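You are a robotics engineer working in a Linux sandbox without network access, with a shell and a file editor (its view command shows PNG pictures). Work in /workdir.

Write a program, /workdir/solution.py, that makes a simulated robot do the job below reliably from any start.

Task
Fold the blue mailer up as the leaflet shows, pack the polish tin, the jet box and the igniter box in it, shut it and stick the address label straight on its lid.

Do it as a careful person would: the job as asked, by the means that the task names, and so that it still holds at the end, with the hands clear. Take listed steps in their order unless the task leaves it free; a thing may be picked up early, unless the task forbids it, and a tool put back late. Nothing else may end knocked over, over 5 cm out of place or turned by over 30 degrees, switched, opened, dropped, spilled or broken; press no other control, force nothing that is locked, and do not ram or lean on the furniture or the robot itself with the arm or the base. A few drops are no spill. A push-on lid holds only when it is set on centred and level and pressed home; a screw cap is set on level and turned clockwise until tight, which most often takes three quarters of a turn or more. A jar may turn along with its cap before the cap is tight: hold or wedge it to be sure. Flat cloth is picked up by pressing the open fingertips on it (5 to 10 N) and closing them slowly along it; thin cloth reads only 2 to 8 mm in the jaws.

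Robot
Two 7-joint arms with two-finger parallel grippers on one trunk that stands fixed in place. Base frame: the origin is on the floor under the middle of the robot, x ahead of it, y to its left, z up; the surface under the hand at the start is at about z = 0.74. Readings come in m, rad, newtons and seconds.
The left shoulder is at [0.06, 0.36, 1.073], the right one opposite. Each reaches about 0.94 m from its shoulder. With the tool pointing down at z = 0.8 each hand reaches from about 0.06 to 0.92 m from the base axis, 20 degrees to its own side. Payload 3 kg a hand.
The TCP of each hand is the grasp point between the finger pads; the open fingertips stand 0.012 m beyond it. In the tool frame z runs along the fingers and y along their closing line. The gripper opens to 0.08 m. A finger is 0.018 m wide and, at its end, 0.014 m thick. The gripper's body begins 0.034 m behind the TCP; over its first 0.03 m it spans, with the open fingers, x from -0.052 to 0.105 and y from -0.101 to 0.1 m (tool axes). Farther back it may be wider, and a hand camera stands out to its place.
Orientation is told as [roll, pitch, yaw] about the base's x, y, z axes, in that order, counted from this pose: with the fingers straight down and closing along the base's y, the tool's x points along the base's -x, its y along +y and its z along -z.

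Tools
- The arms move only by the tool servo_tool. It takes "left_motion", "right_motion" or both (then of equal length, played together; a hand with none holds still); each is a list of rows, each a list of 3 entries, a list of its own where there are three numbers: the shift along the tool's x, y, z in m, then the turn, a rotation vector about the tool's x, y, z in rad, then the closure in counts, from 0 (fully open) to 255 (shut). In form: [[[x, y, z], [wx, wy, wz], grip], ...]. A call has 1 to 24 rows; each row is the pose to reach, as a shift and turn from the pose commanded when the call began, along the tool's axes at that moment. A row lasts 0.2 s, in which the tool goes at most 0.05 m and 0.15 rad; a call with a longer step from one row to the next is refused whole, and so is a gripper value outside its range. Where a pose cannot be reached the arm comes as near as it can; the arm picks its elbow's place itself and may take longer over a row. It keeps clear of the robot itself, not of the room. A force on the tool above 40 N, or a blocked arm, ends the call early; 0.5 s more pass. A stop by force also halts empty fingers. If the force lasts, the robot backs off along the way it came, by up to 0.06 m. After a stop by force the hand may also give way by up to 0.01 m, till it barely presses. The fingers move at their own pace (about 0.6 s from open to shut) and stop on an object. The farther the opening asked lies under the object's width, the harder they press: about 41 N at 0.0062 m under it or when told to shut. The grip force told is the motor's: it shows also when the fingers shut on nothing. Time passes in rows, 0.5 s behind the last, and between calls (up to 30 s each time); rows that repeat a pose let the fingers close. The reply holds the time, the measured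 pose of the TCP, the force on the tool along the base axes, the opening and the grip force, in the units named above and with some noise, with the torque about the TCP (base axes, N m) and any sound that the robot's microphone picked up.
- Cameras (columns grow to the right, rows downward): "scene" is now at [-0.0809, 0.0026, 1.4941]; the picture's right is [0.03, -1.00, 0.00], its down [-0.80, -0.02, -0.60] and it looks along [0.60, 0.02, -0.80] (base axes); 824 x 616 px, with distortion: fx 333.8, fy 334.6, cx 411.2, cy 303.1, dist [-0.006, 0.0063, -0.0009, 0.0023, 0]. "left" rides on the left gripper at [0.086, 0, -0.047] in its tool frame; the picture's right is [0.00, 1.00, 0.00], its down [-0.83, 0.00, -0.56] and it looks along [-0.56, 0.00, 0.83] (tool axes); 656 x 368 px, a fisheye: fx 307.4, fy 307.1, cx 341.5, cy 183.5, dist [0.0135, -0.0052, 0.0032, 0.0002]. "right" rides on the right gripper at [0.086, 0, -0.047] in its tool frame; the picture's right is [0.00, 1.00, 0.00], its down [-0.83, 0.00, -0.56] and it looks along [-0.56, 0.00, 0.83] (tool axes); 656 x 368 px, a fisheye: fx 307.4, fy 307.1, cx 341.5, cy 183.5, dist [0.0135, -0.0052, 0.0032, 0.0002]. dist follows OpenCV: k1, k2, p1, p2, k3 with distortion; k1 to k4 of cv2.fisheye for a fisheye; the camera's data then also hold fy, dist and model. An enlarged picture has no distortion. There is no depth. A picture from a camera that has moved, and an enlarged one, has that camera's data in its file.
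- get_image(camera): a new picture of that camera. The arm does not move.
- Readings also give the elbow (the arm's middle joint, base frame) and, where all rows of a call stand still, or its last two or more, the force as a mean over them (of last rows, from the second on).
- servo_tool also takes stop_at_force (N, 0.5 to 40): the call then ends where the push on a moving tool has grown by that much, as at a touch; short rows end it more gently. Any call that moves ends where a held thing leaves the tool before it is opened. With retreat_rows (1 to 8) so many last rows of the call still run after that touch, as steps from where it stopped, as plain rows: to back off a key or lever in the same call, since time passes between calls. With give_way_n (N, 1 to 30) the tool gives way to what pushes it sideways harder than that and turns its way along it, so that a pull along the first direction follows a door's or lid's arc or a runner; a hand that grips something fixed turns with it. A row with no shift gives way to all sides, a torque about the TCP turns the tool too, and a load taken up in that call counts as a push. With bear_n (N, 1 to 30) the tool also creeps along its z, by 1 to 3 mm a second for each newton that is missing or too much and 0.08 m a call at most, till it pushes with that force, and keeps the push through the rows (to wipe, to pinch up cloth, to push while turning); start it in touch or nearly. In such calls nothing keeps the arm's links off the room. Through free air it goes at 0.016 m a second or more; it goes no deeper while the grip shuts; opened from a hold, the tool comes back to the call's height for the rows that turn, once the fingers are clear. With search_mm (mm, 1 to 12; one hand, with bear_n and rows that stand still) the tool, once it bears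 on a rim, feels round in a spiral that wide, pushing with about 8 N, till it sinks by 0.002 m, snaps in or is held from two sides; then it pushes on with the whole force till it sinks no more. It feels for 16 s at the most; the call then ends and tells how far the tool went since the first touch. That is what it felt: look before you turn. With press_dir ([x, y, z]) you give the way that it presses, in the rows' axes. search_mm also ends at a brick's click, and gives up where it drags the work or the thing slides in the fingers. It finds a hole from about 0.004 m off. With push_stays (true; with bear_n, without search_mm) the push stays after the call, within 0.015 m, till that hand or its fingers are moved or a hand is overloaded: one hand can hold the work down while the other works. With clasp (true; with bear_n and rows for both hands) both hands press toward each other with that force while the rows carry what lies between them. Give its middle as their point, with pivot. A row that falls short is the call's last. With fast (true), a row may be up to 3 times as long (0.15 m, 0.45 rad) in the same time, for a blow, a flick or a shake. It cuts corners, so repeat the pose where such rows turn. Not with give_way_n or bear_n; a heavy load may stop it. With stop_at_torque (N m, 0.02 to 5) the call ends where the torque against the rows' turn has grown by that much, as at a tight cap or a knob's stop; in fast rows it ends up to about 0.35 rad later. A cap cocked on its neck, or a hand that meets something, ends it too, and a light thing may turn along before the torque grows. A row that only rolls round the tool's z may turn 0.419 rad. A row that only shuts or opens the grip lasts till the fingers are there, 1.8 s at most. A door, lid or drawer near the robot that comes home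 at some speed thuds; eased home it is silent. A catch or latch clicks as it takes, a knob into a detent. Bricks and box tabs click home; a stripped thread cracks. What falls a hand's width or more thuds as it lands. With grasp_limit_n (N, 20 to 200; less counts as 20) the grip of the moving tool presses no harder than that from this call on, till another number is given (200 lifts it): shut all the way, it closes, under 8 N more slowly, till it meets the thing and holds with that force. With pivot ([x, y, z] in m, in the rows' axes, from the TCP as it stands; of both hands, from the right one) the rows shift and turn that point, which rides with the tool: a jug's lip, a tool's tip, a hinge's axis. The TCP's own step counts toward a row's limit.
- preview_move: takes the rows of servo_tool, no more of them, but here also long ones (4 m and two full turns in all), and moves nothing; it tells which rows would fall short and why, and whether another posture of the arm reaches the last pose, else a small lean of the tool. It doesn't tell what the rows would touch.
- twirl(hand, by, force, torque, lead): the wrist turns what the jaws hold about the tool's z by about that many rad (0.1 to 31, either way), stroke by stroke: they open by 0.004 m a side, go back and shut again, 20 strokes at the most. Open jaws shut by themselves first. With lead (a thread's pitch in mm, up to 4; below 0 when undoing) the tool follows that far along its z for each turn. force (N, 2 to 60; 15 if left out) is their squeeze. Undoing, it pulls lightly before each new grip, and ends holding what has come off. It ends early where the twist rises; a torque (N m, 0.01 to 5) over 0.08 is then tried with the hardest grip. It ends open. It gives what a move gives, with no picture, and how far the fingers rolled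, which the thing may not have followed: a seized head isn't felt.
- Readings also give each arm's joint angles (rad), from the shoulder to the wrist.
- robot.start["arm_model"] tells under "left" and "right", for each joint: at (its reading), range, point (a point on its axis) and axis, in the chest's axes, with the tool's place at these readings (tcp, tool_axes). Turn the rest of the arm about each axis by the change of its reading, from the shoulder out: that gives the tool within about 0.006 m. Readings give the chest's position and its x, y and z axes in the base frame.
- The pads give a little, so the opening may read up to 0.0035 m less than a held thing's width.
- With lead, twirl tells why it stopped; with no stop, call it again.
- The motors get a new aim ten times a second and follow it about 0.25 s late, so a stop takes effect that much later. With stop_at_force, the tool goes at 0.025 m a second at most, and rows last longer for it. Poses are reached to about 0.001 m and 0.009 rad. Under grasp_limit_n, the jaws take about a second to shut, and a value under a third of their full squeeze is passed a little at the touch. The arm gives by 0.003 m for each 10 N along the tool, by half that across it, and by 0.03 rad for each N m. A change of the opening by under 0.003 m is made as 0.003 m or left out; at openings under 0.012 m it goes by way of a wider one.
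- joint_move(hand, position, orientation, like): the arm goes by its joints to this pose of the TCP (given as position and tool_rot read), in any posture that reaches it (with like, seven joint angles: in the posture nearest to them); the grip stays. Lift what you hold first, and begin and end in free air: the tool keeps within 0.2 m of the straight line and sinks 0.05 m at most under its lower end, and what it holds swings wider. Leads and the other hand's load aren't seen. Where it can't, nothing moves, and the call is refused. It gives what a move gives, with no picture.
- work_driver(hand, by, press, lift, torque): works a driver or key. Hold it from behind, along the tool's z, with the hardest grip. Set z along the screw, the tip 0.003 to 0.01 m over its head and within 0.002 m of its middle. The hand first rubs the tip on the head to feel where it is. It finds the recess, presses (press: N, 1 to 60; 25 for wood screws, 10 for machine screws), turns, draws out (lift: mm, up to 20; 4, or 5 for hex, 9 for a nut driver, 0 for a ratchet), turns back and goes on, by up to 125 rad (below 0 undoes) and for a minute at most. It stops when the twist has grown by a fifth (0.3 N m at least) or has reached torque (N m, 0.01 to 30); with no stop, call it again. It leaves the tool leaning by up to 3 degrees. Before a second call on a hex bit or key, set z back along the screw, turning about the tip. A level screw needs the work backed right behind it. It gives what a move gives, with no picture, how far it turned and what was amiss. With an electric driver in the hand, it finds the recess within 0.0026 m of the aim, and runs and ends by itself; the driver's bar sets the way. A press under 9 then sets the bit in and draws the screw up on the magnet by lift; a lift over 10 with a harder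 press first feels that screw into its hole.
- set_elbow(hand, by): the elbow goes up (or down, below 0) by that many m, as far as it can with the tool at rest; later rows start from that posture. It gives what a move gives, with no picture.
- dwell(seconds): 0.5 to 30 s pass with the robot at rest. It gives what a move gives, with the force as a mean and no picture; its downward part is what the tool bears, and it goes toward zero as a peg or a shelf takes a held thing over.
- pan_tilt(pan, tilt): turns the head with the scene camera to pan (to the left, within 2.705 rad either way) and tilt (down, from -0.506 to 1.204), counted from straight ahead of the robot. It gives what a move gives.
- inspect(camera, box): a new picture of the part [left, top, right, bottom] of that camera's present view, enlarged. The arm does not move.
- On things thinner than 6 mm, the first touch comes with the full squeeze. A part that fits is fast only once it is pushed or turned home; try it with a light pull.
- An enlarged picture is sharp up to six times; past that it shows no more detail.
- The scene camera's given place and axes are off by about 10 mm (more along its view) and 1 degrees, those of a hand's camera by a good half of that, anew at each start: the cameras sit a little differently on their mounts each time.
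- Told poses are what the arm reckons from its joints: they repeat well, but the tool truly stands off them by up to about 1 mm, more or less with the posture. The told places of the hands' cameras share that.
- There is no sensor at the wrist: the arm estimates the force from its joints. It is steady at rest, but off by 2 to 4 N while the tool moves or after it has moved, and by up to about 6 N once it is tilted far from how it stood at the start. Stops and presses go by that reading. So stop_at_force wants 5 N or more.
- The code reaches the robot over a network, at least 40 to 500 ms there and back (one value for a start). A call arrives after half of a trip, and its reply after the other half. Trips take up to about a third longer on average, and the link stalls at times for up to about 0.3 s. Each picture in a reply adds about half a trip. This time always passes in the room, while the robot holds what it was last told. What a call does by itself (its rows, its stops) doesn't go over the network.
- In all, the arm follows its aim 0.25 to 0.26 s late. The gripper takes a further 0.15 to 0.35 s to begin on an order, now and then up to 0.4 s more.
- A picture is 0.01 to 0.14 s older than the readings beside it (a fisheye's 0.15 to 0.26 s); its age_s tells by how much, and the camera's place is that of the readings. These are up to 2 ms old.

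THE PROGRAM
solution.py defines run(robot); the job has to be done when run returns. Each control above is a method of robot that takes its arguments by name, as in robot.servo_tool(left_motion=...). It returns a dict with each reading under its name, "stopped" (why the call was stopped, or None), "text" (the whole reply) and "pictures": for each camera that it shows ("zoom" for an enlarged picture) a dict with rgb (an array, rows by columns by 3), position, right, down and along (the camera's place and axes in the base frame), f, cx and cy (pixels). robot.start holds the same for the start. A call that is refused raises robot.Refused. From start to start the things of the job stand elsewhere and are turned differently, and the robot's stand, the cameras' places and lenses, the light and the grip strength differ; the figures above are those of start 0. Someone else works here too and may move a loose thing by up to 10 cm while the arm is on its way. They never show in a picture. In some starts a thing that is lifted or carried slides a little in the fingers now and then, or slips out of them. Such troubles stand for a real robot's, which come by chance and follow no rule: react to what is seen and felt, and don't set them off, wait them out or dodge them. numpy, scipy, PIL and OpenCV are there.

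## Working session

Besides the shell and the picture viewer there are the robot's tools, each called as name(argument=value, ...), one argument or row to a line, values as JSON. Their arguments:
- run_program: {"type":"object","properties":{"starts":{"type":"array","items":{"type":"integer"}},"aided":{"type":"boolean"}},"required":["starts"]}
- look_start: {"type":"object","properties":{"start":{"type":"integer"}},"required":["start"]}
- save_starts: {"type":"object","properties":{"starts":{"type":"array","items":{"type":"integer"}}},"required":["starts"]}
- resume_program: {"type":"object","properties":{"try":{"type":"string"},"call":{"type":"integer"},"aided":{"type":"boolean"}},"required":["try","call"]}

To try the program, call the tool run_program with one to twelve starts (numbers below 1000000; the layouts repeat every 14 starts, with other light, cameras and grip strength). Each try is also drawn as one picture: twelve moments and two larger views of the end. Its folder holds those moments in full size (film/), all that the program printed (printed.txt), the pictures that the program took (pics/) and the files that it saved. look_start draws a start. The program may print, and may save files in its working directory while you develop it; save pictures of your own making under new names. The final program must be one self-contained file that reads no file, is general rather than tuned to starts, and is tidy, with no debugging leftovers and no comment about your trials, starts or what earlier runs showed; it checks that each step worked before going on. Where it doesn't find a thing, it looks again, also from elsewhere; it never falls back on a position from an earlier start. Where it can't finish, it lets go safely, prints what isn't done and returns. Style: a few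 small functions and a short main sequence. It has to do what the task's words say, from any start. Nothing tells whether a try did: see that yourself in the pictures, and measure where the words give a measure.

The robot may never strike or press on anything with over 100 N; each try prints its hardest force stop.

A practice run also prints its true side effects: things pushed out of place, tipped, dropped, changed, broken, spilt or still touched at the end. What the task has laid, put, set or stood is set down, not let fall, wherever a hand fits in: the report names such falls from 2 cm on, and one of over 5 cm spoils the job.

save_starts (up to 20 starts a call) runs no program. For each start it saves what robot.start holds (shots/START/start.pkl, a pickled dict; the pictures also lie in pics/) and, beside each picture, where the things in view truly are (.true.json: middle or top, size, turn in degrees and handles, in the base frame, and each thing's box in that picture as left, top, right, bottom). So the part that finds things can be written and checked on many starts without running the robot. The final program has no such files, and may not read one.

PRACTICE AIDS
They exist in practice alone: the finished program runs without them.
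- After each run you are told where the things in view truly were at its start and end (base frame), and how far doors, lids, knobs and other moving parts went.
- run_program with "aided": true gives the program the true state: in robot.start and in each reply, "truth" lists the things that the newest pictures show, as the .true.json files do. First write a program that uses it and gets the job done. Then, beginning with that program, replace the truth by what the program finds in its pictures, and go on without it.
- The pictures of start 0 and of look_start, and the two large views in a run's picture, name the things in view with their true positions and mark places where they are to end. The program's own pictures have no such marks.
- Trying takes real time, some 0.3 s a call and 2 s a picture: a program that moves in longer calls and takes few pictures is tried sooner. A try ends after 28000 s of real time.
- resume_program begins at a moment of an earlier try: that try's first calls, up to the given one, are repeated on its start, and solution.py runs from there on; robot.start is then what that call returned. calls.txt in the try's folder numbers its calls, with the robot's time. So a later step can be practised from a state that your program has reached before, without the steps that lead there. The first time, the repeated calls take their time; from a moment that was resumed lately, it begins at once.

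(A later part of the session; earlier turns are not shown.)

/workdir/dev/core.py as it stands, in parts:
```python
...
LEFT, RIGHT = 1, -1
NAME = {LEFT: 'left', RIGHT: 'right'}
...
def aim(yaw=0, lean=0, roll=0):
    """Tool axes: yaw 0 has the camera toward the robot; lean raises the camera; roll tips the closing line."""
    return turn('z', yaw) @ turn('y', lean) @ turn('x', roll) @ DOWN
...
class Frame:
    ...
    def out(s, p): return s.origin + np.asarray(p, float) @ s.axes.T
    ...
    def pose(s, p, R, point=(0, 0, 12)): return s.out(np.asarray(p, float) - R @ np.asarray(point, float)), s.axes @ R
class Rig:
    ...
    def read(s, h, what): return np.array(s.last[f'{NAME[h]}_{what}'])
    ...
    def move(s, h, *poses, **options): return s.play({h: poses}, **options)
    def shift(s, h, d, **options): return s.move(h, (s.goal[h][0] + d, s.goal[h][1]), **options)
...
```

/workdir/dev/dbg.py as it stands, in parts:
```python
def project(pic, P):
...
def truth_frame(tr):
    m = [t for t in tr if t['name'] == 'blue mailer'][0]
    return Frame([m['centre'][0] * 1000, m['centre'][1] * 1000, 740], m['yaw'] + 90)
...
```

View /workdir/a.png

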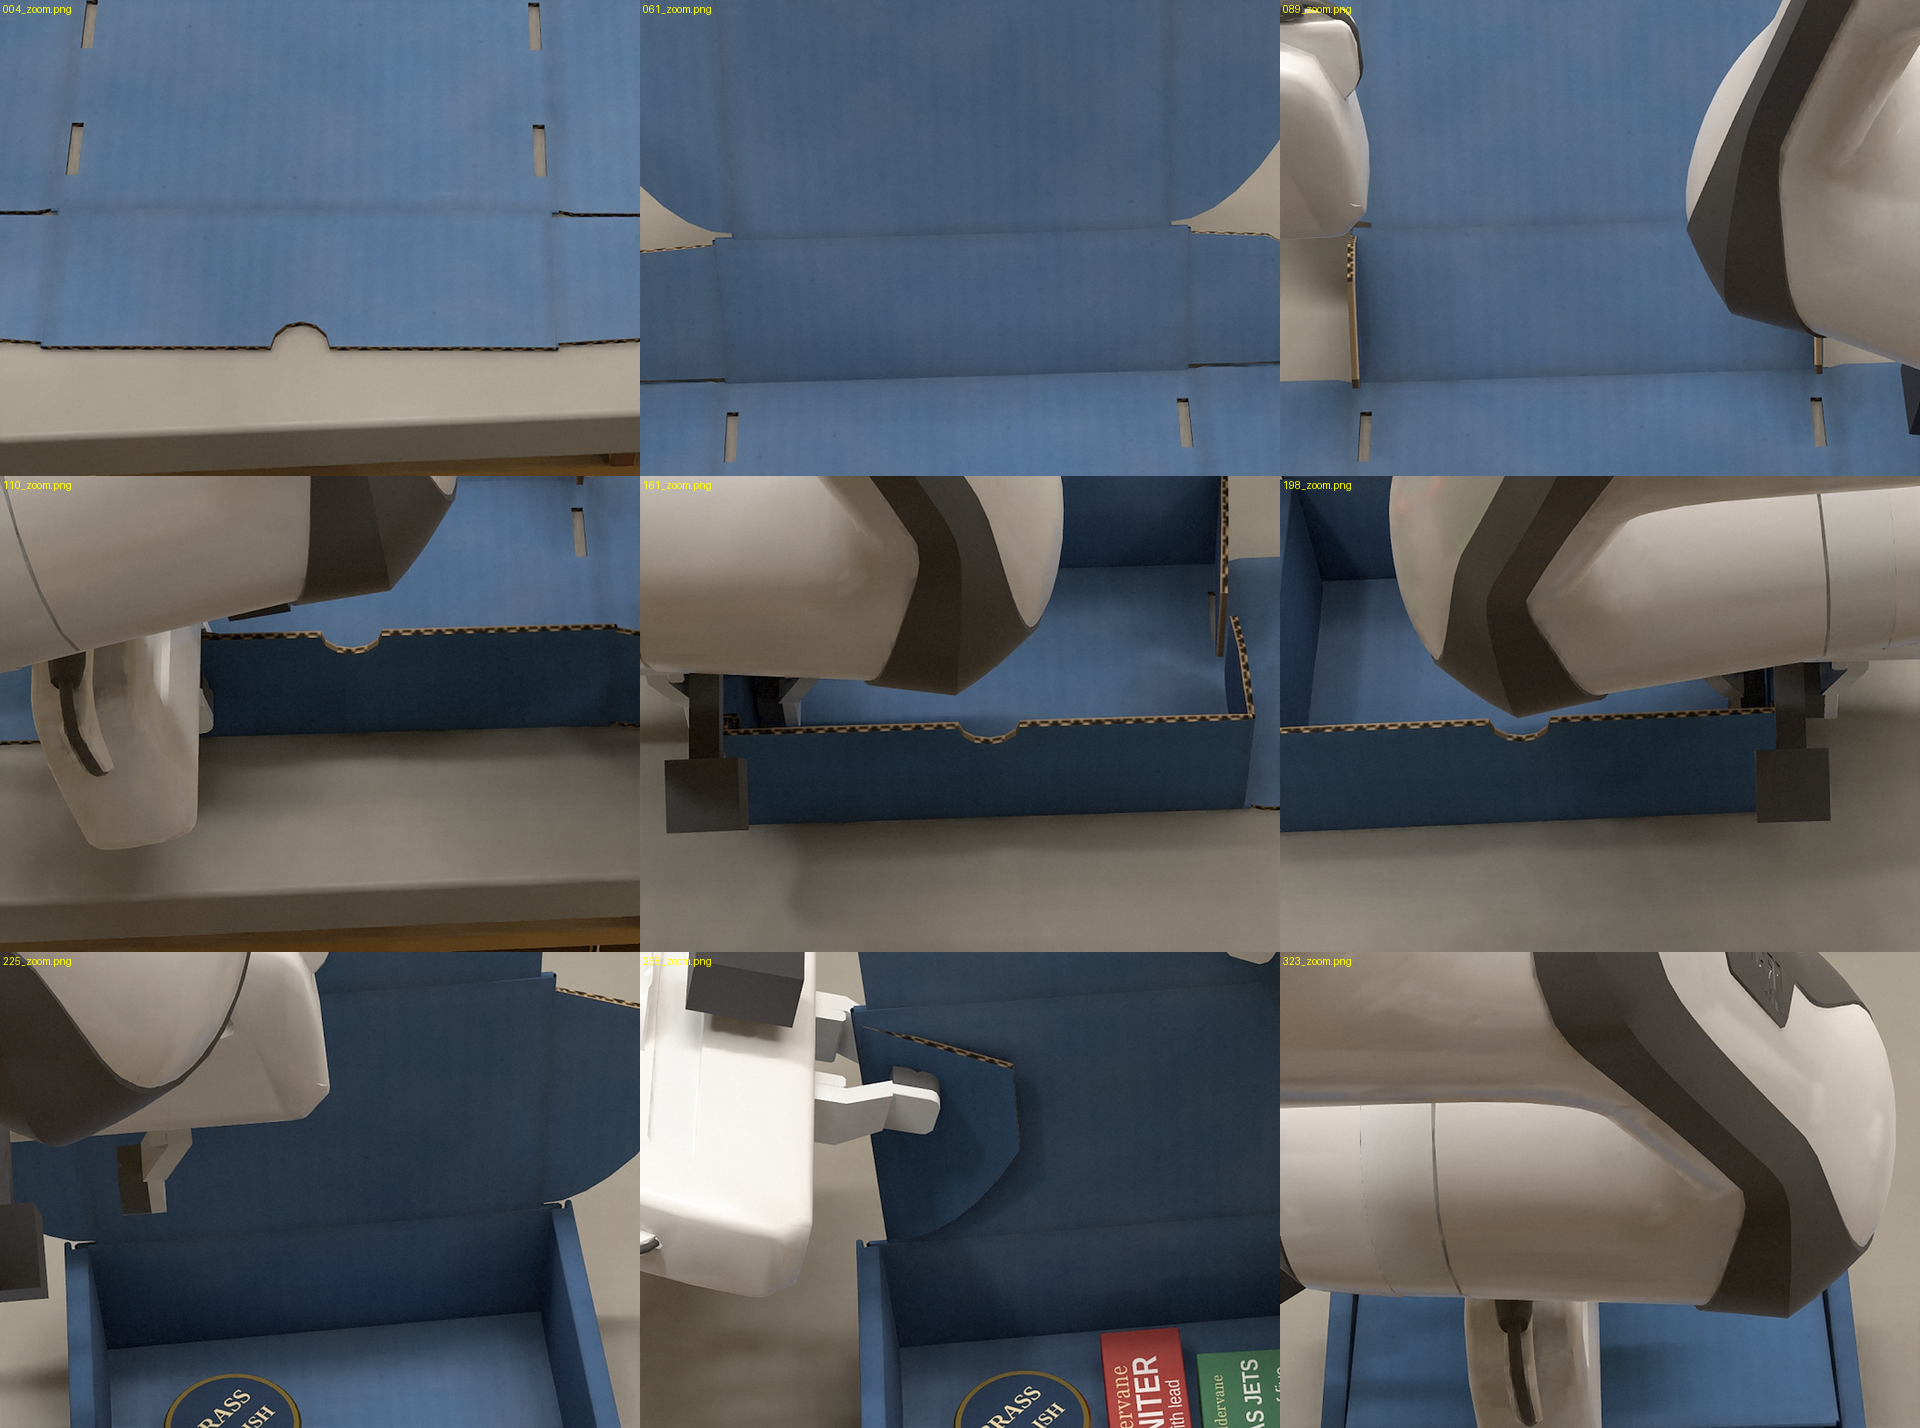

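```bash
cd /workdir
cat > dev/e9.py <<'E'
import pickle
def run(robot):
    g = Rig(robot); M = truth_frame(robot.start['truth']); log = {}; T = {t['name']: np.array(t['centre']) * 1000 for t in robot.start['truth']}
    def keep(tag, r): log[tag] = {k: v for k, v in r.items() if k != 'text'}
    park = lambda h: g.move(h, (np.array([450., h * 390, 1060]), aim(-h * 20)))
    def zoom(tag, P, half):
        pic = robot.start['pictures']['scene']; c = project(pic, P); w = half * pic['f'] / np.linalg.norm(P - np.array(pic['position']) * 1000)
        keep(tag, robot.inspect(camera='scene', box=[int(c[0] - w), int(c[1] - .75 * w), int(c[0] + w), int(c[1] + .75 * w)]))
    def wrist(tag, h, pose):
        g.move(h, pose, pose); keep(tag, robot.get_image(camera=NAME[h]))
    keep('start', robot.start); park(RIGHT); park(LEFT)
    keep('scene', robot.get_image(camera='scene')); zoom('blank', M.out((60, 0, 0)), 300); zoom('wide', M.out((80, 0, 0)), 620); zoom('label', T['address label'], 110)
    CAM = (86, 0, -47)
    for h in NAME:
        for i, yaw in enumerate((15, 75, 135)):
            R = aim(-h * yaw, 15); axis = R @ [-.56, 0, .83]
            wrist(f'{NAME[h]}{i}', h, M.pose(np.array([70, h * 40, 0]) + axis / axis[2] * 340, R, CAM))
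        if h == LEFT:
            for n in ('polish tin', 'jet box', 'igniter box'):
                wrist(n, h, (T[n] + [0, 0, 110], aim(-30)))
                if n == 'jet box': wrist(n + ' low', h, (T[n] + [0, 0, 45], aim(-30))); keep('wz', robot.inspect(camera='left', box=[200, 100, 500, 320])); g.shift(h, [0, 0, 60])
        else:
            wrist('label wrist', h, (T['address label'] + [0, 0, 130], aim(20, 10)))
        park(h)
    pickle.dump(log, open('log.pkl', 'wb'))
E
./mk dev/e9.py
```

```text
(no output)
```

run_program(
  starts=[0,4,6,8,11],
  aided=true,
)

```text
start 0: the program crashed; ended at 0 s after 0 calls; force stops 0; side effects: none; picture: runs/083_start0/film.png
truly, at the start (base frame, m): blue mailer middle [0.424, 0.026, 0.741], turned -85.0 degrees; polish tin middle [0.383, 0.353, 0.757], turned -48.0 degrees; blue mailer inside top [0.428, 0.027, 0.743], turned -85.0 degrees; jet box middle [0.42, 0.427, 0.757], turned 4.0 degrees; igniter box middle [0.484, 0.385, 0.757], turned -91.0 degrees; address label middle [0.516, -0.352, 0.815], turned -70.0 degrees; spares board middle [0.492, 0.386, 0.744], turned -87.0 degrees; blue mailer back wall middle [0.517, 0.034, 0.741], turned to -0.0 degrees (shut 90.0, open 0.0); blue mailer right back ear middle [0.526, -0.088, 0.741], turned to 0.0 degrees (shut 90.0, open 0.0); blue mailer right outer wall middle [0.435, -0.103, 0.741], turned to 0.0 degrees (shut 90.0, open 0.0); blue mailer right wall top middle [0.438, -0.138, 0.741], turned to 0.0 degrees (shut 90.0, open 0.0); blue mailer right lid wing middle [0.618, -0.069, 0.741], turned to 0.0 degrees (shut 90.0, open 0.0); blue mailer lid middle [0.608, 0.041, 0.741], turned to -0.0 degrees (shut 90.0, open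 0.0); blue mailer right inner wall middle [0.44, -0.172, 0.741], turned to 0.0 degrees (shut 90.0, open 0.0); blue mailer front wall middle [0.332, 0.019, 0.741], turned to 0.0 degrees (shut 90.0, open 0.0); blue mailer right front ear middle [0.343, -0.103, 0.741], turned to -0.0 degrees (shut 90.0, open 0.0)
truly, at the end (base frame, m): blue mailer middle [0.424, 0.026, 0.741], turned -85.0 degrees; polish tin middle [0.383, 0.353, 0.757], turned -48.0 degrees; blue mailer inside top [0.428, 0.027, 0.743], turned -85.0 degrees; jet box middle [0.42, 0.427, 0.757], turned 4.0 degrees; igniter box middle [0.484, 0.385, 0.757], turned -91.0 degrees; address label middle [0.516, -0.352, 0.815], turned -70.0 degrees; spares board middle [0.492, 0.386, 0.744], turned -87.0 degrees; blue mailer back wall middle [0.517, 0.034, 0.741], turned to -0.0 degrees (shut 90.0, open 0.0); blue mailer right back ear middle [0.526, -0.088, 0.741], turned to 0.0 degrees (shut 90.0, open 0.0); blue mailer right outer wall middle [0.435, -0.103, 0.741], turned to 0.0 degrees (shut 90.0, open 0.0); blue mailer right wall top middle [0.438, -0.138, 0.741], turned to 0.0 degrees (shut 90.0, open 0.0); blue mailer right lid wing middle [0.618, -0.069, 0.741], turned to 0.0 degrees (shut 90.0, open 0.0); blue mailer lid middle [0.608, 0.041, 0.741], turned to -0.0 degrees (shut 90.0, open 0.0); blue mailer right inner wall middle [0.44, -0.172, 0.741], turned to 0.0 degrees (shut 90.0, open 0.0); blue mailer front wall middle [0.332, 0.019, 0.741], turned to 0.0 degrees (shut 90.0, open 0.0); blue mailer right front ear middle [0.343, -0.103, 0.741], turned to -0.0 degrees (shut 90.0, open 0.0)
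truly, parts that move: blue mailer back wall turns from 90 (shut) to 0 (open) degrees: -0 at the start, -0 to -0 on the way, -0 at the end; blue mailer right back ear turns from 90 (shut) to 0 (open) degrees: 0 at the start, 0 to 0 on the way, 0 at the end; blue mailer right outer wall turns from 90 (shut) to 0 (open) degrees: 0 at the start, 0 to 0 on the way, 0 at the end; blue mailer right wall top turns from 90 (shut) to 0 (open) degrees: 0 at the start, 0 to 0 on the way, 0 at the end; blue mailer right lid wing turns from 90 (shut) to 0 (open) degrees: 0 at the start, 0 to 0 on the way, 0 at the end; blue mailer lid turns from 90 (shut) to 0 (open) degrees: -0 at the start, -0 to -0 on the way, -0 at the end; blue mailer right inner wall turns from 90 (shut) to 0 (open) degrees: 0 at the start, 0 to 0 on the way, 0 at the end; blue mailer front wall turns from 90 (shut) to 0 (open) degrees: 0 at the start, 0 to 0 on the way, 0 at the end
Traceback (most recent call last):
  File "solution.py", line 116, in run
    g = Rig(robot); M = truth_frame(robot.start['truth']); log = {}; T = {t['name']: np.array(t['centre']) * 1000 for t in robot.start['truth']}
                                                                                              ~^^^^^^^^^^
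KeyError: 'centre'

start 4: the program crashed; ended at 0 s after 0 calls; force stops 0; side effects: none; picture: runs/083_start4/film.png
truly, at the start (base frame, m): blue mailer middle [0.522, 0.085, 0.742], turned -100.0 degrees; polish tin middle [0.49, 0.332, 0.754], turned -135.0 degrees; blue mailer inside top [0.526, 0.084, 0.743], turned -100.0 degrees; jet box middle [0.473, 0.443, 0.757], turned -179.0 degrees; igniter box middle [0.573, 0.413, 0.757], turned -99.0 degrees; address label middle [0.587, -0.232, 0.815], turned -127.0 degrees; blue mailer right front ear middle [0.411, -0.021, 0.741], turned to 0.0 degrees (shut 90.0, open 0.0); spares board middle [0.581, 0.412, 0.744], turned -95.0 degrees; blue mailer right outer wall middle [0.5, -0.044, 0.742], turned to 0.0 degrees (shut 90.0, open 0.0); blue mailer right wall top middle [0.494, -0.078, 0.742], turned to 0.0 degrees (shut 90.0, open 0.0); blue mailer right inner wall middle [0.488, -0.112, 0.742], turned to 0.0 degrees (shut 90.0, open 0.0); blue mailer front wall middle [0.43, 0.1, 0.741], turned to 0.0 degrees (shut 90.0, open 0.0); blue mailer left inner wall middle [0.555, 0.281, 0.741], turned to 0.0 degrees (shut 90.0, open 0.0); blue mailer right back ear middle [0.591, -0.052, 0.742], turned to -0.0 degrees (shut 90.0, open 0.0); blue mailer left wall top middle [0.55, 0.247, 0.742], turned to -0.0 degrees (shut 90.0, open 0.0); blue mailer left front ear middle [0.452, 0.221, 0.741], turned to -0.0 degrees (shut 90.0, open 0.0)
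truly, at the end (base frame, m): blue mailer middle [0.522, 0.085, 0.742], turned -100.0 degrees; polish tin middle [0.49, 0.332, 0.754], turned -135.0 degrees; blue mailer inside top [0.526, 0.084, 0.743], turned -100.0 degrees; jet box middle [0.473, 0.443, 0.757], turned -179.0 degrees; igniter box middle [0.573, 0.413, 0.757], turned -99.0 degrees; address label middle [0.587, -0.232, 0.815], turned -127.0 degrees; blue mailer right front ear middle [0.411, -0.021, 0.741], turned to 0.0 degrees (shut 90.0, open 0.0); spares board middle [0.581, 0.412, 0.744], turned -95.0 degrees; blue mailer right outer wall middle [0.5, -0.044, 0.742], turned to 0.0 degrees (shut 90.0, open 0.0); blue mailer right wall top middle [0.494, -0.078, 0.742], turned to 0.0 degrees (shut 90.0, open 0.0); blue mailer right inner wall middle [0.488, -0.112, 0.742], turned to 0.0 degrees (shut 90.0, open 0.0); blue mailer front wall middle [0.43, 0.1, 0.741], turned to 0.0 degrees (shut 90.0, open 0.0); blue mailer left inner wall middle [0.555, 0.281, 0.741], turned to 0.0 degrees (shut 90.0, open 0.0); blue mailer right back ear middle [0.591, -0.052, 0.742], turned to -0.0 degrees (shut 90.0, open 0.0); blue mailer left wall top middle [0.55, 0.247, 0.742], turned to -0.0 degrees (shut 90.0, open 0.0); blue mailer left front ear middle [0.452, 0.221, 0.741], turned to -0.0 degrees (shut 90.0, open 0.0)
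truly, parts that move: blue mailer right front ear turns from 90 (shut) to 0 (open) degrees: 0 at the start, 0 to 0 on the way, 0 at the end; blue mailer right outer wall turns from 90 (shut) to 0 (open) degrees: 0 at the start, 0 to 0 on the way, 0 at the end; blue mailer right wall top turns from 90 (shut) to 0 (open) degrees: 0 at the start, 0 to 0 on the way, 0 at the end; blue mailer right inner wall turns from 90 (shut) to 0 (open) degrees: 0 at the start, 0 to 0 on the way, 0 at the end; blue mailer front wall turns from 90 (shut) to 0 (open) degrees: 0 at the start, 0 to 0 on the way, 0 at the end; blue mailer left inner wall turns from 90 (shut) to 0 (open) degrees: 0 at the start, 0 to 0 on the way, 0 at the end; blue mailer right back ear turns from 90 (shut) to 0 (open) degrees: -0 at the start, -0 to -0 on the way, -0 at the end; blue mailer left wall top turns from 90 (shut) to 0 (open) degrees: -0 at the start, -0 to -0 on the way, -0 at the end
Traceback (most recent call last):
  File "solution.py", line 116, in run
    g = Rig(robot); M = truth_frame(robot.start['truth']); log = {}; T = {t['name']: np.array(t['centre']) * 1000 for t in robot.start['truth']}
                                                                                              ~^^^^^^^^^^
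KeyError: 'centre'

start 6: the program crashed; ended at 0 s after 0 calls; force stops 0; side effects: none; picture: runs/083_start6/film.png
truly, at the start (base frame, m): blue mailer middle [0.565, 0.017, 0.741], turned -89.0 degrees; polish tin middle [0.521, 0.289, 0.748], turned -174.0 degrees; blue mailer inside top [0.569, 0.017, 0.743], turned -89.0 degrees; jet box middle [0.571, 0.414, 0.757], turned 56.0 degrees; igniter box middle [0.651, 0.38, 0.757], turned -105.0 degrees; address label middle [0.644, -0.388, 0.815], turned -70.0 degrees; blue mailer right back ear middle [0.659, -0.105, 0.741], turned to 0.0 degrees (shut 90.0, open 0.0); blue mailer right wall top middle [0.567, -0.148, 0.741], turned to 0.0 degrees (shut 90.0, open 0.0); blue mailer right outer wall middle [0.567, -0.113, 0.741], turned to 0.0 degrees (shut 90.0, open 0.0); blue mailer right inner wall middle [0.568, -0.183, 0.741], turned to 0.0 degrees (shut 90.0, open 0.0); blue mailer right lid wing middle [0.752, -0.092, 0.741], turned to 0.0 degrees (shut 90.0, open 0.0); blue mailer back wall middle [0.659, 0.018, 0.741], turned to -0.0 degrees (shut 90.0, open 0.0); blue mailer right front ear middle [0.475, -0.107, 0.741], turned to -0.0 degrees (shut 90.0, open 0.0); label feeder middle [0.677, -0.376, 0.777], turned -70.0 degrees; blue mailer lid middle [0.75, 0.019, 0.741], turned to -0.0 degrees (shut 90.0, open 0.0); blue mailer front wall middle [0.473, 0.015, 0.741], turned to 0.0 degrees (shut 90.0, open 0.0)
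truly, at the end (base frame, m): blue mailer middle [0.565, 0.017, 0.741], turned -89.0 degrees; polish tin middle [0.521, 0.289, 0.748], turned -174.0 degrees; blue mailer inside top [0.569, 0.017, 0.743], turned -89.0 degrees; jet box middle [0.571, 0.414, 0.757], turned 56.0 degrees; igniter box middle [0.651, 0.38, 0.757], turned -105.0 degrees; address label middle [0.644, -0.388, 0.815], turned -70.0 degrees; blue mailer right back ear middle [0.659, -0.105, 0.741], turned to 0.0 degrees (shut 90.0, open 0.0); blue mailer right wall top middle [0.567, -0.148, 0.741], turned to 0.0 degrees (shut 90.0, open 0.0); blue mailer right outer wall middle [0.567, -0.113, 0.741], turned to 0.0 degrees (shut 90.0, open 0.0); blue mailer right inner wall middle [0.568, -0.183, 0.741], turned to 0.0 degrees (shut 90.0, open 0.0); blue mailer right lid wing middle [0.752, -0.092, 0.741], turned to 0.0 degrees (shut 90.0, open 0.0); blue mailer back wall middle [0.659, 0.018, 0.741], turned to -0.0 degrees (shut 90.0, open 0.0); blue mailer right front ear middle [0.475, -0.107, 0.741], turned to -0.0 degrees (shut 90.0, open 0.0); label feeder middle [0.677, -0.376, 0.777], turned -70.0 degrees; blue mailer lid middle [0.75, 0.019, 0.741], turned to -0.0 degrees (shut 90.0, open 0.0); blue mailer front wall middle [0.473, 0.015, 0.741], turned to 0.0 degrees (shut 90.0, open 0.0)
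truly, parts that move: blue mailer right back ear turns from 90 (shut) to 0 (open) degrees: 0 at the start, 0 to 0 on the way, 0 at the end; blue mailer right wall top turns from 90 (shut) to 0 (open) degrees: 0 at the start, 0 to 0 on the way, 0 at the end; blue mailer right outer wall turns from 90 (shut) to 0 (open) degrees: 0 at the start, 0 to 0 on the way, 0 at the end; blue mailer right inner wall turns from 90 (shut) to 0 (open) degrees: 0 at the start, 0 to 0 on the way, 0 at the end; blue mailer right lid wing turns from 90 (shut) to 0 (open) degrees: 0 at the start, 0 to 0 on the way, 0 at the end; blue mailer back wall turns from 90 (shut) to 0 (open) degrees: -0 at the start, -0 to -0 on the way, -0 at the end; blue mailer right front ear turns from 90 (shut) to 0 (open) degrees: -0 at the start, -0 to -0 on the way, -0 at the end; blue mailer lid turns from 90 (shut) to 0 (open) degrees: -0 at the start, -0 to -0 on the way, -0 at the end
Traceback (most recent call last):
  File "solution.py", line 116, in run
    g = Rig(robot); M = truth_frame(robot.start['truth']); log = {}; T = {t['name']: np.array(t['centre']) * 1000 for t in robot.start['truth']}
                                                                                              ~^^^^^^^^^^
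KeyError: 'centre'

start 8: the program crashed; ended at 0 s after 0 calls; force stops 0; side effects: none; picture: runs/083_start8/film.png
truly, at the start (base frame, m): blue mailer middle [0.366, -0.165, 0.741], turned -91.0 degrees; polish tin middle [0.499, 0.216, 0.757], turned -106.0 degrees; blue mailer inside top [0.37, -0.165, 0.743], turned -91.0 degrees; jet box middle [0.342, 0.302, 0.757], turned -25.0 degrees; igniter box middle [0.422, 0.239, 0.757], turned -110.0 degrees; address label middle [0.431, -0.508, 0.815], turned -104.0 degrees; blue mailer right lid wing middle [0.55, -0.278, 0.741], turned to 0.0 degrees (shut 90.0, open 0.0); blue mailer right back ear middle [0.456, -0.289, 0.741], turned to 0.0 degrees (shut 90.0, open 0.0); blue mailer tuck flap middle [0.638, -0.169, 0.741], turned to -0.0 degrees (shut 90.0, open 0.0); spares board middle [0.429, 0.236, 0.744], turned -106.0 degrees; label feeder middle [0.465, -0.517, 0.777], turned -104.0 degrees; blue mailer lid middle [0.55, -0.168, 0.741], turned to -0.0 degrees (shut 90.0, open 0.0); blue mailer left lid wing middle [0.553, -0.057, 0.741], turned to 0.0 degrees (shut 90.0, open 0.0); mailer leaflet middle [0.867, -0.156, 0.873], turned -93.0 degrees; blue mailer left back ear middle [0.459, -0.044, 0.741], turned to 0.0 degrees (shut 90.0, open 0.0); blue mailer left inner wall middle [0.369, 0.034, 0.741], turned to 0.0 degrees (shut 90.0, open 0.0)
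truly, at the end (base frame, m): blue mailer middle [0.366, -0.165, 0.741], turned -91.0 degrees; polish tin middle [0.499, 0.216, 0.757], turned -106.0 degrees; blue mailer inside top [0.37, -0.165, 0.743], turned -91.0 degrees; jet box middle [0.342, 0.302, 0.757], turned -25.0 degrees; igniter box middle [0.422, 0.239, 0.757], turned -110.0 degrees; address label middle [0.431, -0.508, 0.815], turned -104.0 degrees; blue mailer right lid wing middle [0.55, -0.278, 0.741], turned to 0.0 degrees (shut 90.0, open 0.0); blue mailer right back ear middle [0.456, -0.289, 0.741], turned to 0.0 degrees (shut 90.0, open 0.0); blue mailer tuck flap middle [0.638, -0.169, 0.741], turned to -0.0 degrees (shut 90.0, open 0.0); spares board middle [0.429, 0.236, 0.744], turned -106.0 degrees; label feeder middle [0.465, -0.517, 0.777], turned -104.0 degrees; blue mailer lid middle [0.55, -0.168, 0.741], turned to -0.0 degrees (shut 90.0, open 0.0); blue mailer left lid wing middle [0.553, -0.057, 0.741], turned to 0.0 degrees (shut 90.0, open 0.0); mailer leaflet middle [0.867, -0.156, 0.873], turned -93.0 degrees; blue mailer left back ear middle [0.459, -0.044, 0.741], turned to 0.0 degrees (shut 90.0, open 0.0); blue mailer left inner wall middle [0.369, 0.034, 0.741], turned to 0.0 degrees (shut 90.0, open 0.0)
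truly, parts that move: blue mailer right lid wing turns from 90 (shut) to 0 (open) degrees: 0 at the start, 0 to 0 on the way, 0 at the end; blue mailer right back ear turns from 90 (shut) to 0 (open) degrees: 0 at the start, 0 to 0 on the way, 0 at the end; blue mailer tuck flap turns from 90 (shut) to 0 (open) degrees: -0 at the start, -0 to -0 on the way, -0 at the end; blue mailer lid turns from 90 (shut) to 0 (open) degrees: -0 at the start, -0 to -0 on the way, -0 at the end; blue mailer left lid wing turns from 90 (shut) to 0 (open) degrees: 0 at the start, 0 to 0 on the way, 0 at the end; blue mailer left back ear turns from 90 (shut) to 0 (open) degrees: 0 at the start, 0 to 0 on the way, 0 at the end; blue mailer left inner wall turns from 90 (shut) to 0 (open) degrees: 0 at the start, 0 to 0 on the way, 0 at the end
Traceback (most recent call last):
  File "solution.py", line 116, in run
    g = Rig(robot); M = truth_frame(robot.start['truth']); log = {}; T = {t['name']: np.array(t['centre']) * 1000 for t in robot.start['truth']}
                                                                                              ~^^^^^^^^^^
KeyError: 'centre'

start 11: the program crashed; ended at 0 s after 0 calls; force stops 0; side effects: none; picture: runs/083_start11/film.png
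truly, at the start (base frame, m): blue mailer middle [0.519, -0.056, 0.741], turned -82.0 degrees; polish tin middle [0.514, 0.246, 0.757], turned -136.0 degrees; blue mailer inside top [0.523, -0.056, 0.743], turned -82.0 degrees; jet box middle [0.467, 0.332, 0.757], turned 118.0 degrees; igniter box middle [0.587, 0.278, 0.757], turned -93.0 degrees; address label middle [0.62, -0.429, 0.815], turned -119.0 degrees; blue mailer right outer wall middle [0.538, -0.185, 0.741], turned to 0.0 degrees (shut 90.0, open 0.0); blue mailer right front ear middle [0.446, -0.191, 0.741], turned to -0.0 degrees (shut 90.0, open 0.0); blue mailer right wall top middle [0.543, -0.22, 0.741], turned to 0.0 degrees (shut 90.0, open 0.0); blue mailer right inner wall middle [0.547, -0.253, 0.741], turned to 0.0 degrees (shut 90.0, open 0.0); blue mailer front wall middle [0.427, -0.07, 0.741], turned to 0.0 degrees (shut 90.0, open 0.0); blue mailer right back ear middle [0.627, -0.164, 0.741], turned to 0.0 degrees (shut 90.0, open 0.0); blue mailer back wall middle [0.611, -0.043, 0.741], turned to -0.0 degrees (shut 90.0, open 0.0); blue mailer right lid wing middle [0.718, -0.139, 0.741], turned to 0.0 degrees (shut 90.0, open 0.0); spares board middle [0.595, 0.278, 0.744], turned -89.0 degrees; blue mailer left front ear middle [0.41, 0.052, 0.741], turned to -0.0 degrees (shut 90.0, open 0.0)
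truly, at the end (base frame, m): blue mailer middle [0.519, -0.056, 0.741], turned -82.0 degrees; polish tin middle [0.514, 0.246, 0.757], turned -136.0 degrees; blue mailer inside top [0.523, -0.056, 0.743], turned -82.0 degrees; jet box middle [0.467, 0.332, 0.757], turned 118.0 degrees; igniter box middle [0.587, 0.278, 0.757], turned -93.0 degrees; address label middle [0.62, -0.429, 0.815], turned -119.0 degrees; blue mailer right outer wall middle [0.538, -0.185, 0.741], turned to 0.0 degrees (shut 90.0, open 0.0); blue mailer right front ear middle [0.446, -0.191, 0.741], turned to -0.0 degrees (shut 90.0, open 0.0); blue mailer right wall top middle [0.543, -0.22, 0.741], turned to 0.0 degrees (shut 90.0, open 0.0); blue mailer right inner wall middle [0.547, -0.253, 0.741], turned to 0.0 degrees (shut 90.0, open 0.0); blue mailer front wall middle [0.427, -0.07, 0.741], turned to 0.0 degrees (shut 90.0, open 0.0); blue mailer right back ear middle [0.627, -0.164, 0.741], turned to 0.0 degrees (shut 90.0, open 0.0); blue mailer back wall middle [0.611, -0.043, 0.741], turned to -0.0 degrees (shut 90.0, open 0.0); blue mailer right lid wing middle [0.718, -0.139, 0.741], turned to 0.0 degrees (shut 90.0, open 0.0); spares board middle [0.595, 0.278, 0.744], turned -89.0 degrees; blue mailer left front ear middle [0.41, 0.052, 0.741], turned to -0.0 degrees (shut 90.0, open 0.0)
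truly, parts that move: blue mailer right outer wall turns from 90 (shut) to 0 (open) degrees: 0 at the start, 0 to 0 on the way, 0 at the end; blue mailer right front ear turns from 90 (shut) to 0 (open) degrees: -0 at the start, -0 to -0 on the way, -0 at the end; blue mailer right wall top turns from 90 (shut) to 0 (open) degrees: 0 at the start, 0 to 0 on the way, 0 at the end; blue mailer right inner wall turns from 90 (shut) to 0 (open) degrees: 0 at the start, 0 to 0 on the way, 0 at the end; blue mailer front wall turns from 90 (shut) to 0 (open) degrees: 0 at the start, 0 to 0 on the way, 0 at the end; blue mailer right back ear turns from 90 (shut) to 0 (open) degrees: 0 at the start, 0 to 0 on the way, 0 at the end; blue mailer back wall turns from 90 (shut) to 0 (open) degrees: -0 at the start, -0 to -0 on the way, -0 at the end; blue mailer right lid wing turns from 90 (shut) to 0 (open) degrees: 0 at the start, 0 to 0 on the way, 0 at the end
Traceback (most recent call last):
  File "solution.py", line 116, in run
    g = Rig(robot); M = truth_frame(robot.start['truth']); log = {}; T = {t['name']: np.array(t['centre']) * 1000 for t in robot.start['truth']}
                                                                                              ~^^^^^^^^^^
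KeyError: 'centre'
```

```bash
cd /workdir && sed -i "s/for t in robot.start\['truth'\]}/for t in robot.start['truth'] if 'centre' in t}/" dev/e9.py && ./mk dev/e9.py && cd /tmp && python3 /workdir/dev/dry.py 0 4 6 8 11 2>&1 | tail -20
```

```text
wrist:123 l joint 0.06 j4 in 8,0
run:134 l joint 0.2 j4 in 0
wrist:123 l UNREACH -26 j4 in 8
run:134 l UNREACH -25 j4 in 8
<lambda>:118 l joint 0.25 j4 in 8
calls, rows (16, 120)
```

```bash
cd /workdir && python3 - <<'E'
s=open('dev/e9.py').read()
s=s.replace("                wrist(n, h, (T[n] + [0, 0, 110], aim(-30)))","                d = T[n][:2] - [60, 360]; Q = Rot.from_rotvec(np.array([-d[1], d[0], 0]) / np.hypot(*d) * np.clip((345 - np.hypot(*d)) / 4, 0, 14), degrees=True).as_matrix() @ aim(-30)\n                wrist(n, h, (T[n] - Q[:, 2] * 110, Q))")
s=s.replace("(T[n] + [0, 0, 45], aim(-30))","(T[n] - Q[:, 2] * 45, Q)")
open('dev/e9.py','w').write(s)
E
./mk dev/e9.py && cd /tmp && python3 /workdir/dev/dry.py 0 4 6 8 11 2>&1 | tail -20
```

```text
wrist:123 l joint 0.16 j4 in 0,8
run:135 l joint 0.16 j4 in 8,0
<lambda>:118 l joint 0.25 j4 in 8
calls, rows (16, 119)
```

run_program(
  starts=[4,6,8,11],
  aided=true,
)

```text
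start 4: the program ran to its end; ended at 36 s after 32 calls; force stops 0; side effects: none; picture: runs/084_start4/film.png
truly, at the start (base frame, m): blue mailer middle [0.522, 0.085, 0.742], turned -100.0 degrees; polish tin middle [0.49, 0.332, 0.754], turned -135.0 degrees; blue mailer inside top [0.526, 0.084, 0.743], turned -100.0 degrees; jet box middle [0.473, 0.443, 0.757], turned -179.0 degrees; igniter box middle [0.573, 0.413, 0.757], turned -99.0 degrees; address label middle [0.587, -0.232, 0.815], turned -127.0 degrees; blue mailer right front ear middle [0.411, -0.021, 0.741], turned to 0.0 degrees (shut 90.0, open 0.0); spares board middle [0.581, 0.412, 0.744], turned -95.0 degrees; blue mailer right outer wall middle [0.5, -0.044, 0.742], turned to 0.0 degrees (shut 90.0, open 0.0); blue mailer right wall top middle [0.494, -0.078, 0.742], turned to 0.0 degrees (shut 90.0, open 0.0); blue mailer right inner wall middle [0.488, -0.112, 0.742], turned to 0.0 degrees (shut 90.0, open 0.0); blue mailer front wall middle [0.43, 0.1, 0.741], turned to 0.0 degrees (shut 90.0, open 0.0); blue mailer left inner wall middle [0.555, 0.281, 0.741], turned to 0.0 degrees (shut 90.0, open 0.0); blue mailer right back ear middle [0.591, -0.052, 0.742], turned to -0.0 degrees (shut 90.0, open 0.0); blue mailer left wall top middle [0.55, 0.247, 0.742], turned to -0.0 degrees (shut 90.0, open 0.0); blue mailer left front ear middle [0.452, 0.221, 0.741], turned to -0.0 degrees (shut 90.0, open 0.0)
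truly, at the end (base frame, m): blue mailer middle [0.522, 0.085, 0.742], turned -100.0 degrees; polish tin middle [0.49, 0.332, 0.754], turned -135.0 degrees; blue mailer inside top [0.526, 0.084, 0.743], turned -100.0 degrees; jet box middle [0.473, 0.443, 0.757], turned -179.0 degrees; igniter box middle [0.573, 0.413, 0.757], turned -99.0 degrees; address label middle [0.587, -0.232, 0.815], turned -127.0 degrees; spares board middle [0.581, 0.412, 0.744], turned -95.0 degrees; blue mailer left inner wall middle [0.555, 0.281, 0.741], turned to 0.0 degrees (shut 90.0, open 0.0); label feeder middle [0.615, -0.253, 0.777], turned -127.0 degrees; blue mailer left front ear middle [0.452, 0.221, 0.741], turned to -0.0 degrees (shut 90.0, open 0.0); blue mailer left wall top middle [0.55, 0.247, 0.742], turned to -0.0 degrees (shut 90.0, open 0.0); blue mailer left outer wall middle [0.544, 0.213, 0.742], turned to -0.0 degrees (shut 90.0, open 0.0); blue mailer left back ear middle [0.633, 0.19, 0.742], turned to 0.0 degrees (shut 90.0, open 0.0); blue mailer right inner wall middle [0.488, -0.112, 0.742], turned to 0.0 degrees (shut 90.0, open 0.0); blue mailer front wall middle [0.43, 0.1, 0.741], turned to 0.0 degrees (shut 90.0, open 0.0); blue mailer right wall top middle [0.494, -0.078, 0.742], turned to 0.0 degrees (shut 90.0, open 0.0)
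truly, parts that move: blue mailer right front ear turns from 90 (shut) to 0 (open) degrees: 0 at the start, 0 to 0 on the way, 0 at the end; blue mailer right outer wall turns from 90 (shut) to 0 (open) degrees: 0 at the start, 0 to 0 on the way, 0 at the end; blue mailer right wall top turns from 90 (shut) to 0 (open) degrees: 0 at the start, 0 to 0 on the way, 0 at the end; blue mailer right inner wall turns from 90 (shut) to 0 (open) degrees: 0 at the start, 0 to 0 on the way, 0 at the end; blue mailer front wall turns from 90 (shut) to 0 (open) degrees: 0 at the start, 0 to 0 on the way, 0 at the end; blue mailer left inner wall turns from 90 (shut) to 0 (open) degrees: 0 at the start, 0 to 0 on the way, 0 at the end; blue mailer right back ear turns from 90 (shut) to 0 (open) degrees: -0 at the start, -0 to -0 on the way, -0 at the end; blue mailer left wall top turns from 90 (shut) to 0 (open) degrees: -0 at the start, -0 to -0 on the way, -0 at the end

start 6: the program ran to its end; ended at 53 s after 32 calls; force stops 0; side effects: none; picture: runs/084_start6/film.png
truly, at the start (base frame, m): blue mailer middle [0.565, 0.017, 0.741], turned -89.0 degrees; polish tin middle [0.521, 0.289, 0.748], turned -174.0 degrees; blue mailer inside top [0.569, 0.017, 0.743], turned -89.0 degrees; jet box middle [0.571, 0.414, 0.757], turned 56.0 degrees; igniter box middle [0.651, 0.38, 0.757], turned -105.0 degrees; address label middle [0.644, -0.388, 0.815], turned -70.0 degrees; blue mailer right back ear middle [0.659, -0.105, 0.741], turned to 0.0 degrees (shut 90.0, open 0.0); blue mailer right wall top middle [0.567, -0.148, 0.741], turned to 0.0 degrees (shut 90.0, open 0.0); blue mailer right outer wall middle [0.567, -0.113, 0.741],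 turned to 0.0 degrees (shut 90.0, open 0.0); blue mailer right inner wall middle [0.568, -0.183, 0.741], turned to 0.0 degrees (shut 90.0, open 0.0); blue mailer right lid wing middle [0.752, -0.092, 0.741], turned to 0.0 degrees (shut 90.0, open 0.0); blue mailer back wall middle [0.659, 0.018, 0.741], turned to -0.0 degrees (shut 90.0, open 0.0); blue mailer right front ear middle [0.475, -0.107, 0.741], turned to -0.0 degrees (shut 90.0, open 0.0); label feeder middle [0.677, -0.376, 0.777], turned -70.0 degrees; blue mailer lid middle [0.75, 0.019, 0.741], turned to -0.0 degrees (shut 90.0, open 0.0); blue mailer front wall middle [0.473, 0.015, 0.741], turned to 0.0 degrees (shut 90.0, open 0.0)
truly, at the end (base frame, m): blue mailer middle [0.565, 0.017, 0.741], turned -89.0 degrees; polish tin middle [0.521, 0.289, 0.748], turned -174.0 degrees; blue mailer inside top [0.569, 0.017, 0.743], turned -89.0 degrees; jet box middle [0.571, 0.414, 0.757], turned 56.0 degrees; igniter box middle [0.651, 0.38, 0.757], turned -105.0 degrees; address label middle [0.644, -0.388, 0.815], turned -70.0 degrees; label feeder middle [0.677, -0.376, 0.777], turned -70.0 degrees; spares board middle [0.659, 0.378, 0.744], turned -101.0 degrees; blue mailer left inner wall middle [0.563, 0.216, 0.741], turned to 0.0 degrees (shut 90.0, open 0.0); blue mailer left wall top middle [0.563, 0.181, 0.741], turned to 0.0 degrees (shut 90.0, open 0.0); blue mailer right inner wall middle [0.568, -0.183, 0.741], turned to 0.0 degrees (shut 90.0, open 0.0); blue mailer left front ear middle [0.472, 0.138, 0.741], turned to -0.0 degrees (shut 90.0, open 0.0); blue mailer right wall top middle [0.567, -0.148, 0.741], turned to 0.0 degrees (shut 90.0, open 0.0); blue mailer left outer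 wall middle [0.564, 0.147, 0.741], turned to 0.0 degrees (shut 90.0, open 0.0); blue mailer right front ear middle [0.475, -0.107, 0.741], turned to -0.0 degrees (shut 90.0, open 0.0); blue mailer right outer wall middle [0.567, -0.113, 0.741], turned to 0.0 degrees (shut 90.0, open 0.0)
truly, parts that move: blue mailer right back ear turns from 90 (shut) to 0 (open) degrees: 0 at the start, 0 to 0 on the way, 0 at the end; blue mailer right wall top turns from 90 (shut) to 0 (open) degrees: 0 at the start, 0 to 0 on the way, 0 at the end; blue mailer right outer wall turns from 90 (shut) to 0 (open) degrees: 0 at the start, 0 to 0 on the way, 0 at the end; blue mailer right inner wall turns from 90 (shut) to 0 (open) degrees: 0 at the start, 0 to 0 on the way, 0 at the end; blue mailer right lid wing turns from 90 (shut) to 0 (open) degrees: 0 at the start, 0 to 0 on the way, 0 at the end; blue mailer back wall turns from 90 (shut) to 0 (open) degrees: -0 at the start, -0 to -0 on the way, -0 at the end; blue mailer right front ear turns from 90 (shut) to 0 (open) degrees: -0 at the start, -0 to -0 on the way, -0 at the end; blue mailer lid turns from 90 (shut) to 0 (open) degrees: -0 at the start, -0 to -0 on the way, -0 at the end

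start 8: the program ran to its end; ended at 49 s after 32 calls; force stops 0; side effects: none; picture: runs/084_start8/film.png
truly, at the start (base frame, m): blue mailer middle [0.366, -0.165, 0.741], turned -91.0 degrees; polish tin middle [0.499, 0.216, 0.757], turned -106.0 degrees; blue mailer inside top [0.37, -0.165, 0.743], turned -91.0 degrees; jet box middle [0.342, 0.302, 0.757], turned -25.0 degrees; igniter box middle [0.422, 0.239, 0.757], turned -110.0 degrees; address label middle [0.431, -0.508, 0.815], turned -104.0 degrees; blue mailer right lid wing middle [0.55, -0.278, 0.741], turned to 0.0 degrees (shut 90.0, open 0.0); blue mailer right back ear middle [0.456, -0.289, 0.741], turned to 0.0 degrees (shut 90.0, open 0.0); blue mailer tuck flap middle [0.638, -0.169, 0.741], turned to -0.0 degrees (shut 90.0, open 0.0); spares board middle [0.429, 0.236, 0.744], turned -106.0 degrees; label feeder middle [0.465, -0.517, 0.777], turned -104.0 degrees; blue mailer lid middle [0.55, -0.168, 0.741], turned to -0.0 degrees (shut 90.0, open 0.0); blue mailer left lid wing middle [0.553, -0.057, 0.741], turned to 0.0 degrees (shut 90.0, open 0.0); mailer leaflet middle [0.867, -0.156, 0.873], turned -93.0 degrees; blue mailer left back ear middle [0.459, -0.044, 0.741], turned to 0.0 degrees (shut 90.0, open 0.0); blue mailer left inner wall middle [0.369, 0.034, 0.741], turned to 0.0 degrees (shut 90.0, open 0.0)
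truly, at the end (base frame, m): blue mailer middle [0.366, -0.165, 0.741], turned -91.0 degrees; polish tin middle [0.499, 0.216, 0.757], turned -106.0 degrees; blue mailer inside top [0.37, -0.165, 0.743], turned -91.0 degrees; jet box middle [0.342, 0.302, 0.757], turned -25.0 degrees; igniter box middle [0.422, 0.239, 0.757], turned -110.0 degrees; address label middle [0.431, -0.508, 0.815], turned -104.0 degrees; label feeder middle [0.465, -0.517, 0.777], turned -104.0 degrees; blue mailer right inner wall middle [0.363, -0.364, 0.741], turned to 0.0 degrees (shut 90.0, open 0.0); blue mailer right back ear middle [0.456, -0.289, 0.741], turned to 0.0 degrees (shut 90.0, open 0.0); blue mailer right wall top middle [0.364, -0.33, 0.741], turned to 0.0 degrees (shut 90.0, open 0.0); blue mailer right outer wall middle [0.364, -0.295, 0.741], turned to 0.0 degrees (shut 90.0, open 0.0); spares board middle [0.429, 0.236, 0.744], turned -106.0 degrees; blue mailer right lid wing middle [0.55, -0.278, 0.741], turned to 0.0 degrees (shut 90.0, open 0.0); blue mailer right front ear middle [0.272, -0.286, 0.741], turned to -0.0 degrees (shut 90.0, open 0.0); blue mailer back wall middle [0.459, -0.166, 0.741], turned to -0.0 degrees (shut 90.0, open 0.0); blue mailer lid middle [0.55, -0.168, 0.741], turned to -0.0 degrees (shut 90.0, open 0.0)
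truly, parts that move: blue mailer right lid wing turns from 90 (shut) to 0 (open) degrees: 0 at the start, 0 to 0 on the way, 0 at the end; blue mailer right back ear turns from 90 (shut) to 0 (open) degrees: 0 at the start, 0 to 0 on the way, 0 at the end; blue mailer tuck flap turns from 90 (shut) to 0 (open) degrees: -0 at the start, -0 to -0 on the way, -0 at the end; blue mailer lid turns from 90 (shut) to 0 (open) degrees: -0 at the start, -0 to -0 on the way, -0 at the end; blue mailer left lid wing turns from 90 (shut) to 0 (open) degrees: 0 at the start, 0 to 0 on the way, 0 at the end; blue mailer left back ear turns from 90 (shut) to 0 (open) degrees: 0 at the start, 0 to 0 on the way, 0 at the end; blue mailer left inner wall turns from 90 (shut) to 0 (open) degrees: 0 at the start, 0 to 0 on the way, 0 at the end; blue mailer right inner wall turns from 90 (shut) to 0 (open) degrees: 0 at the start, 0 to 0 on the way, 0 at the end

start 11: the program ran to its end; ended at 41 s after 32 calls; force stops 0; side effects: none; picture: runs/084_start11/film.png
truly, at the start (base frame, m): blue mailer middle [0.519, -0.056, 0.741], turned -82.0 degrees; polish tin middle [0.514, 0.246, 0.757], turned -136.0 degrees; blue mailer inside top [0.523, -0.056, 0.743], turned -82.0 degrees; jet box middle [0.467, 0.332, 0.757], turned 118.0 degrees; igniter box middle [0.587, 0.278, 0.757], turned -93.0 degrees; address label middle [0.62, -0.429, 0.815], turned -119.0 degrees; blue mailer right outer wall middle [0.538, -0.185, 0.741], turned to 0.0 degrees (shut 90.0, open 0.0); blue mailer right front ear middle [0.446, -0.191, 0.741], turned to -0.0 degrees (shut 90.0, open 0.0); blue mailer right wall top middle [0.543, -0.22, 0.741], turned to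 0.0 degrees (shut 90.0, open 0.0); blue mailer right inner wall middle [0.547, -0.253, 0.741], turned to 0.0 degrees (shut 90.0, open 0.0); blue mailer front wall middle [0.427, -0.07, 0.741], turned to 0.0 degrees (shut 90.0, open 0.0); blue mailer right back ear middle [0.627, -0.164, 0.741], turned to 0.0 degrees (shut 90.0, open 0.0); blue mailer back wall middle [0.611, -0.043, 0.741], turned to -0.0 degrees (shut 90.0, open 0.0); blue mailer right lid wing middle [0.718, -0.139, 0.741], turned to 0.0 degrees (shut 90.0, open 0.0); spares board middle [0.595, 0.278, 0.744], turned -89.0 degrees; blue mailer left front ear middle [0.41, 0.052, 0.741], turned to -0.0 degrees (shut 90.0, open 0.0)
truly, at the end (base frame, m): blue mailer middle [0.519, -0.056, 0.741], turned -82.0 degrees; polish tin middle [0.514, 0.246, 0.757], turned -136.0 degrees; blue mailer inside top [0.523, -0.056, 0.743], turned -82.0 degrees; jet box middle [0.467, 0.332, 0.757], turned 118.0 degrees; igniter box middle [0.587, 0.278, 0.757], turned -93.0 degrees; address label middle [0.62, -0.429, 0.815], turned -119.0 degrees; label feeder middle [0.651, -0.446, 0.777], turned -119.0 degrees; blue mailer right inner wall middle [0.547, -0.253, 0.741], turned to 0.0 degrees (shut 90.0, open 0.0); spares board middle [0.595, 0.278, 0.744], turned -89.0 degrees; blue mailer right wall top middle [0.543, -0.22, 0.741], turned to 0.0 degrees (shut 90.0, open 0.0); blue mailer right front ear middle [0.446, -0.191, 0.741], turned to -0.0 degrees (shut 90.0, open 0.0); blue mailer right outer wall middle [0.538, -0.185, 0.741], turned to 0.0 degrees (shut 90.0, open 0.0); blue mailer left inner wall middle [0.49, 0.141, 0.741], turned to 0.0 degrees (shut 90.0, open 0.0); blue mailer left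 wall top middle [0.495, 0.107, 0.741], turned to 0.0 degrees (shut 90.0, open 0.0); blue mailer right back ear middle [0.627, -0.164, 0.741], turned to 0.0 degrees (shut 90.0, open 0.0)
truly, parts that move: blue mailer right outer wall turns from 90 (shut) to 0 (open) degrees: 0 at the start, 0 to 0 on the way, 0 at the end; blue mailer right front ear turns from 90 (shut) to 0 (open) degrees: -0 at the start, -0 to -0 on the way, -0 at the end; blue mailer right wall top turns from 90 (shut) to 0 (open) degrees: 0 at the start, 0 to 0 on the way, 0 at the end; blue mailer right inner wall turns from 90 (shut) to 0 (open) degrees: 0 at the start, 0 to 0 on the way, 0 at the end; blue mailer front wall turns from 90 (shut) to 0 (open) degrees: 0 at the start, 0 to 0 on the way, 0 at the end; blue mailer right back ear turns from 90 (shut) to 0 (open) degrees: 0 at the start, 0 to 0 on the way, 0 at the end; blue mailer back wall turns from 90 (shut) to 0 (open) degrees: -0 at the start, -0 to -0 on the way, -0 at the end; blue mailer right lid wing turns from 90 (shut) to 0 (open) degrees: 0 at the start, 0 to 0 on the way, 0 at the end
```

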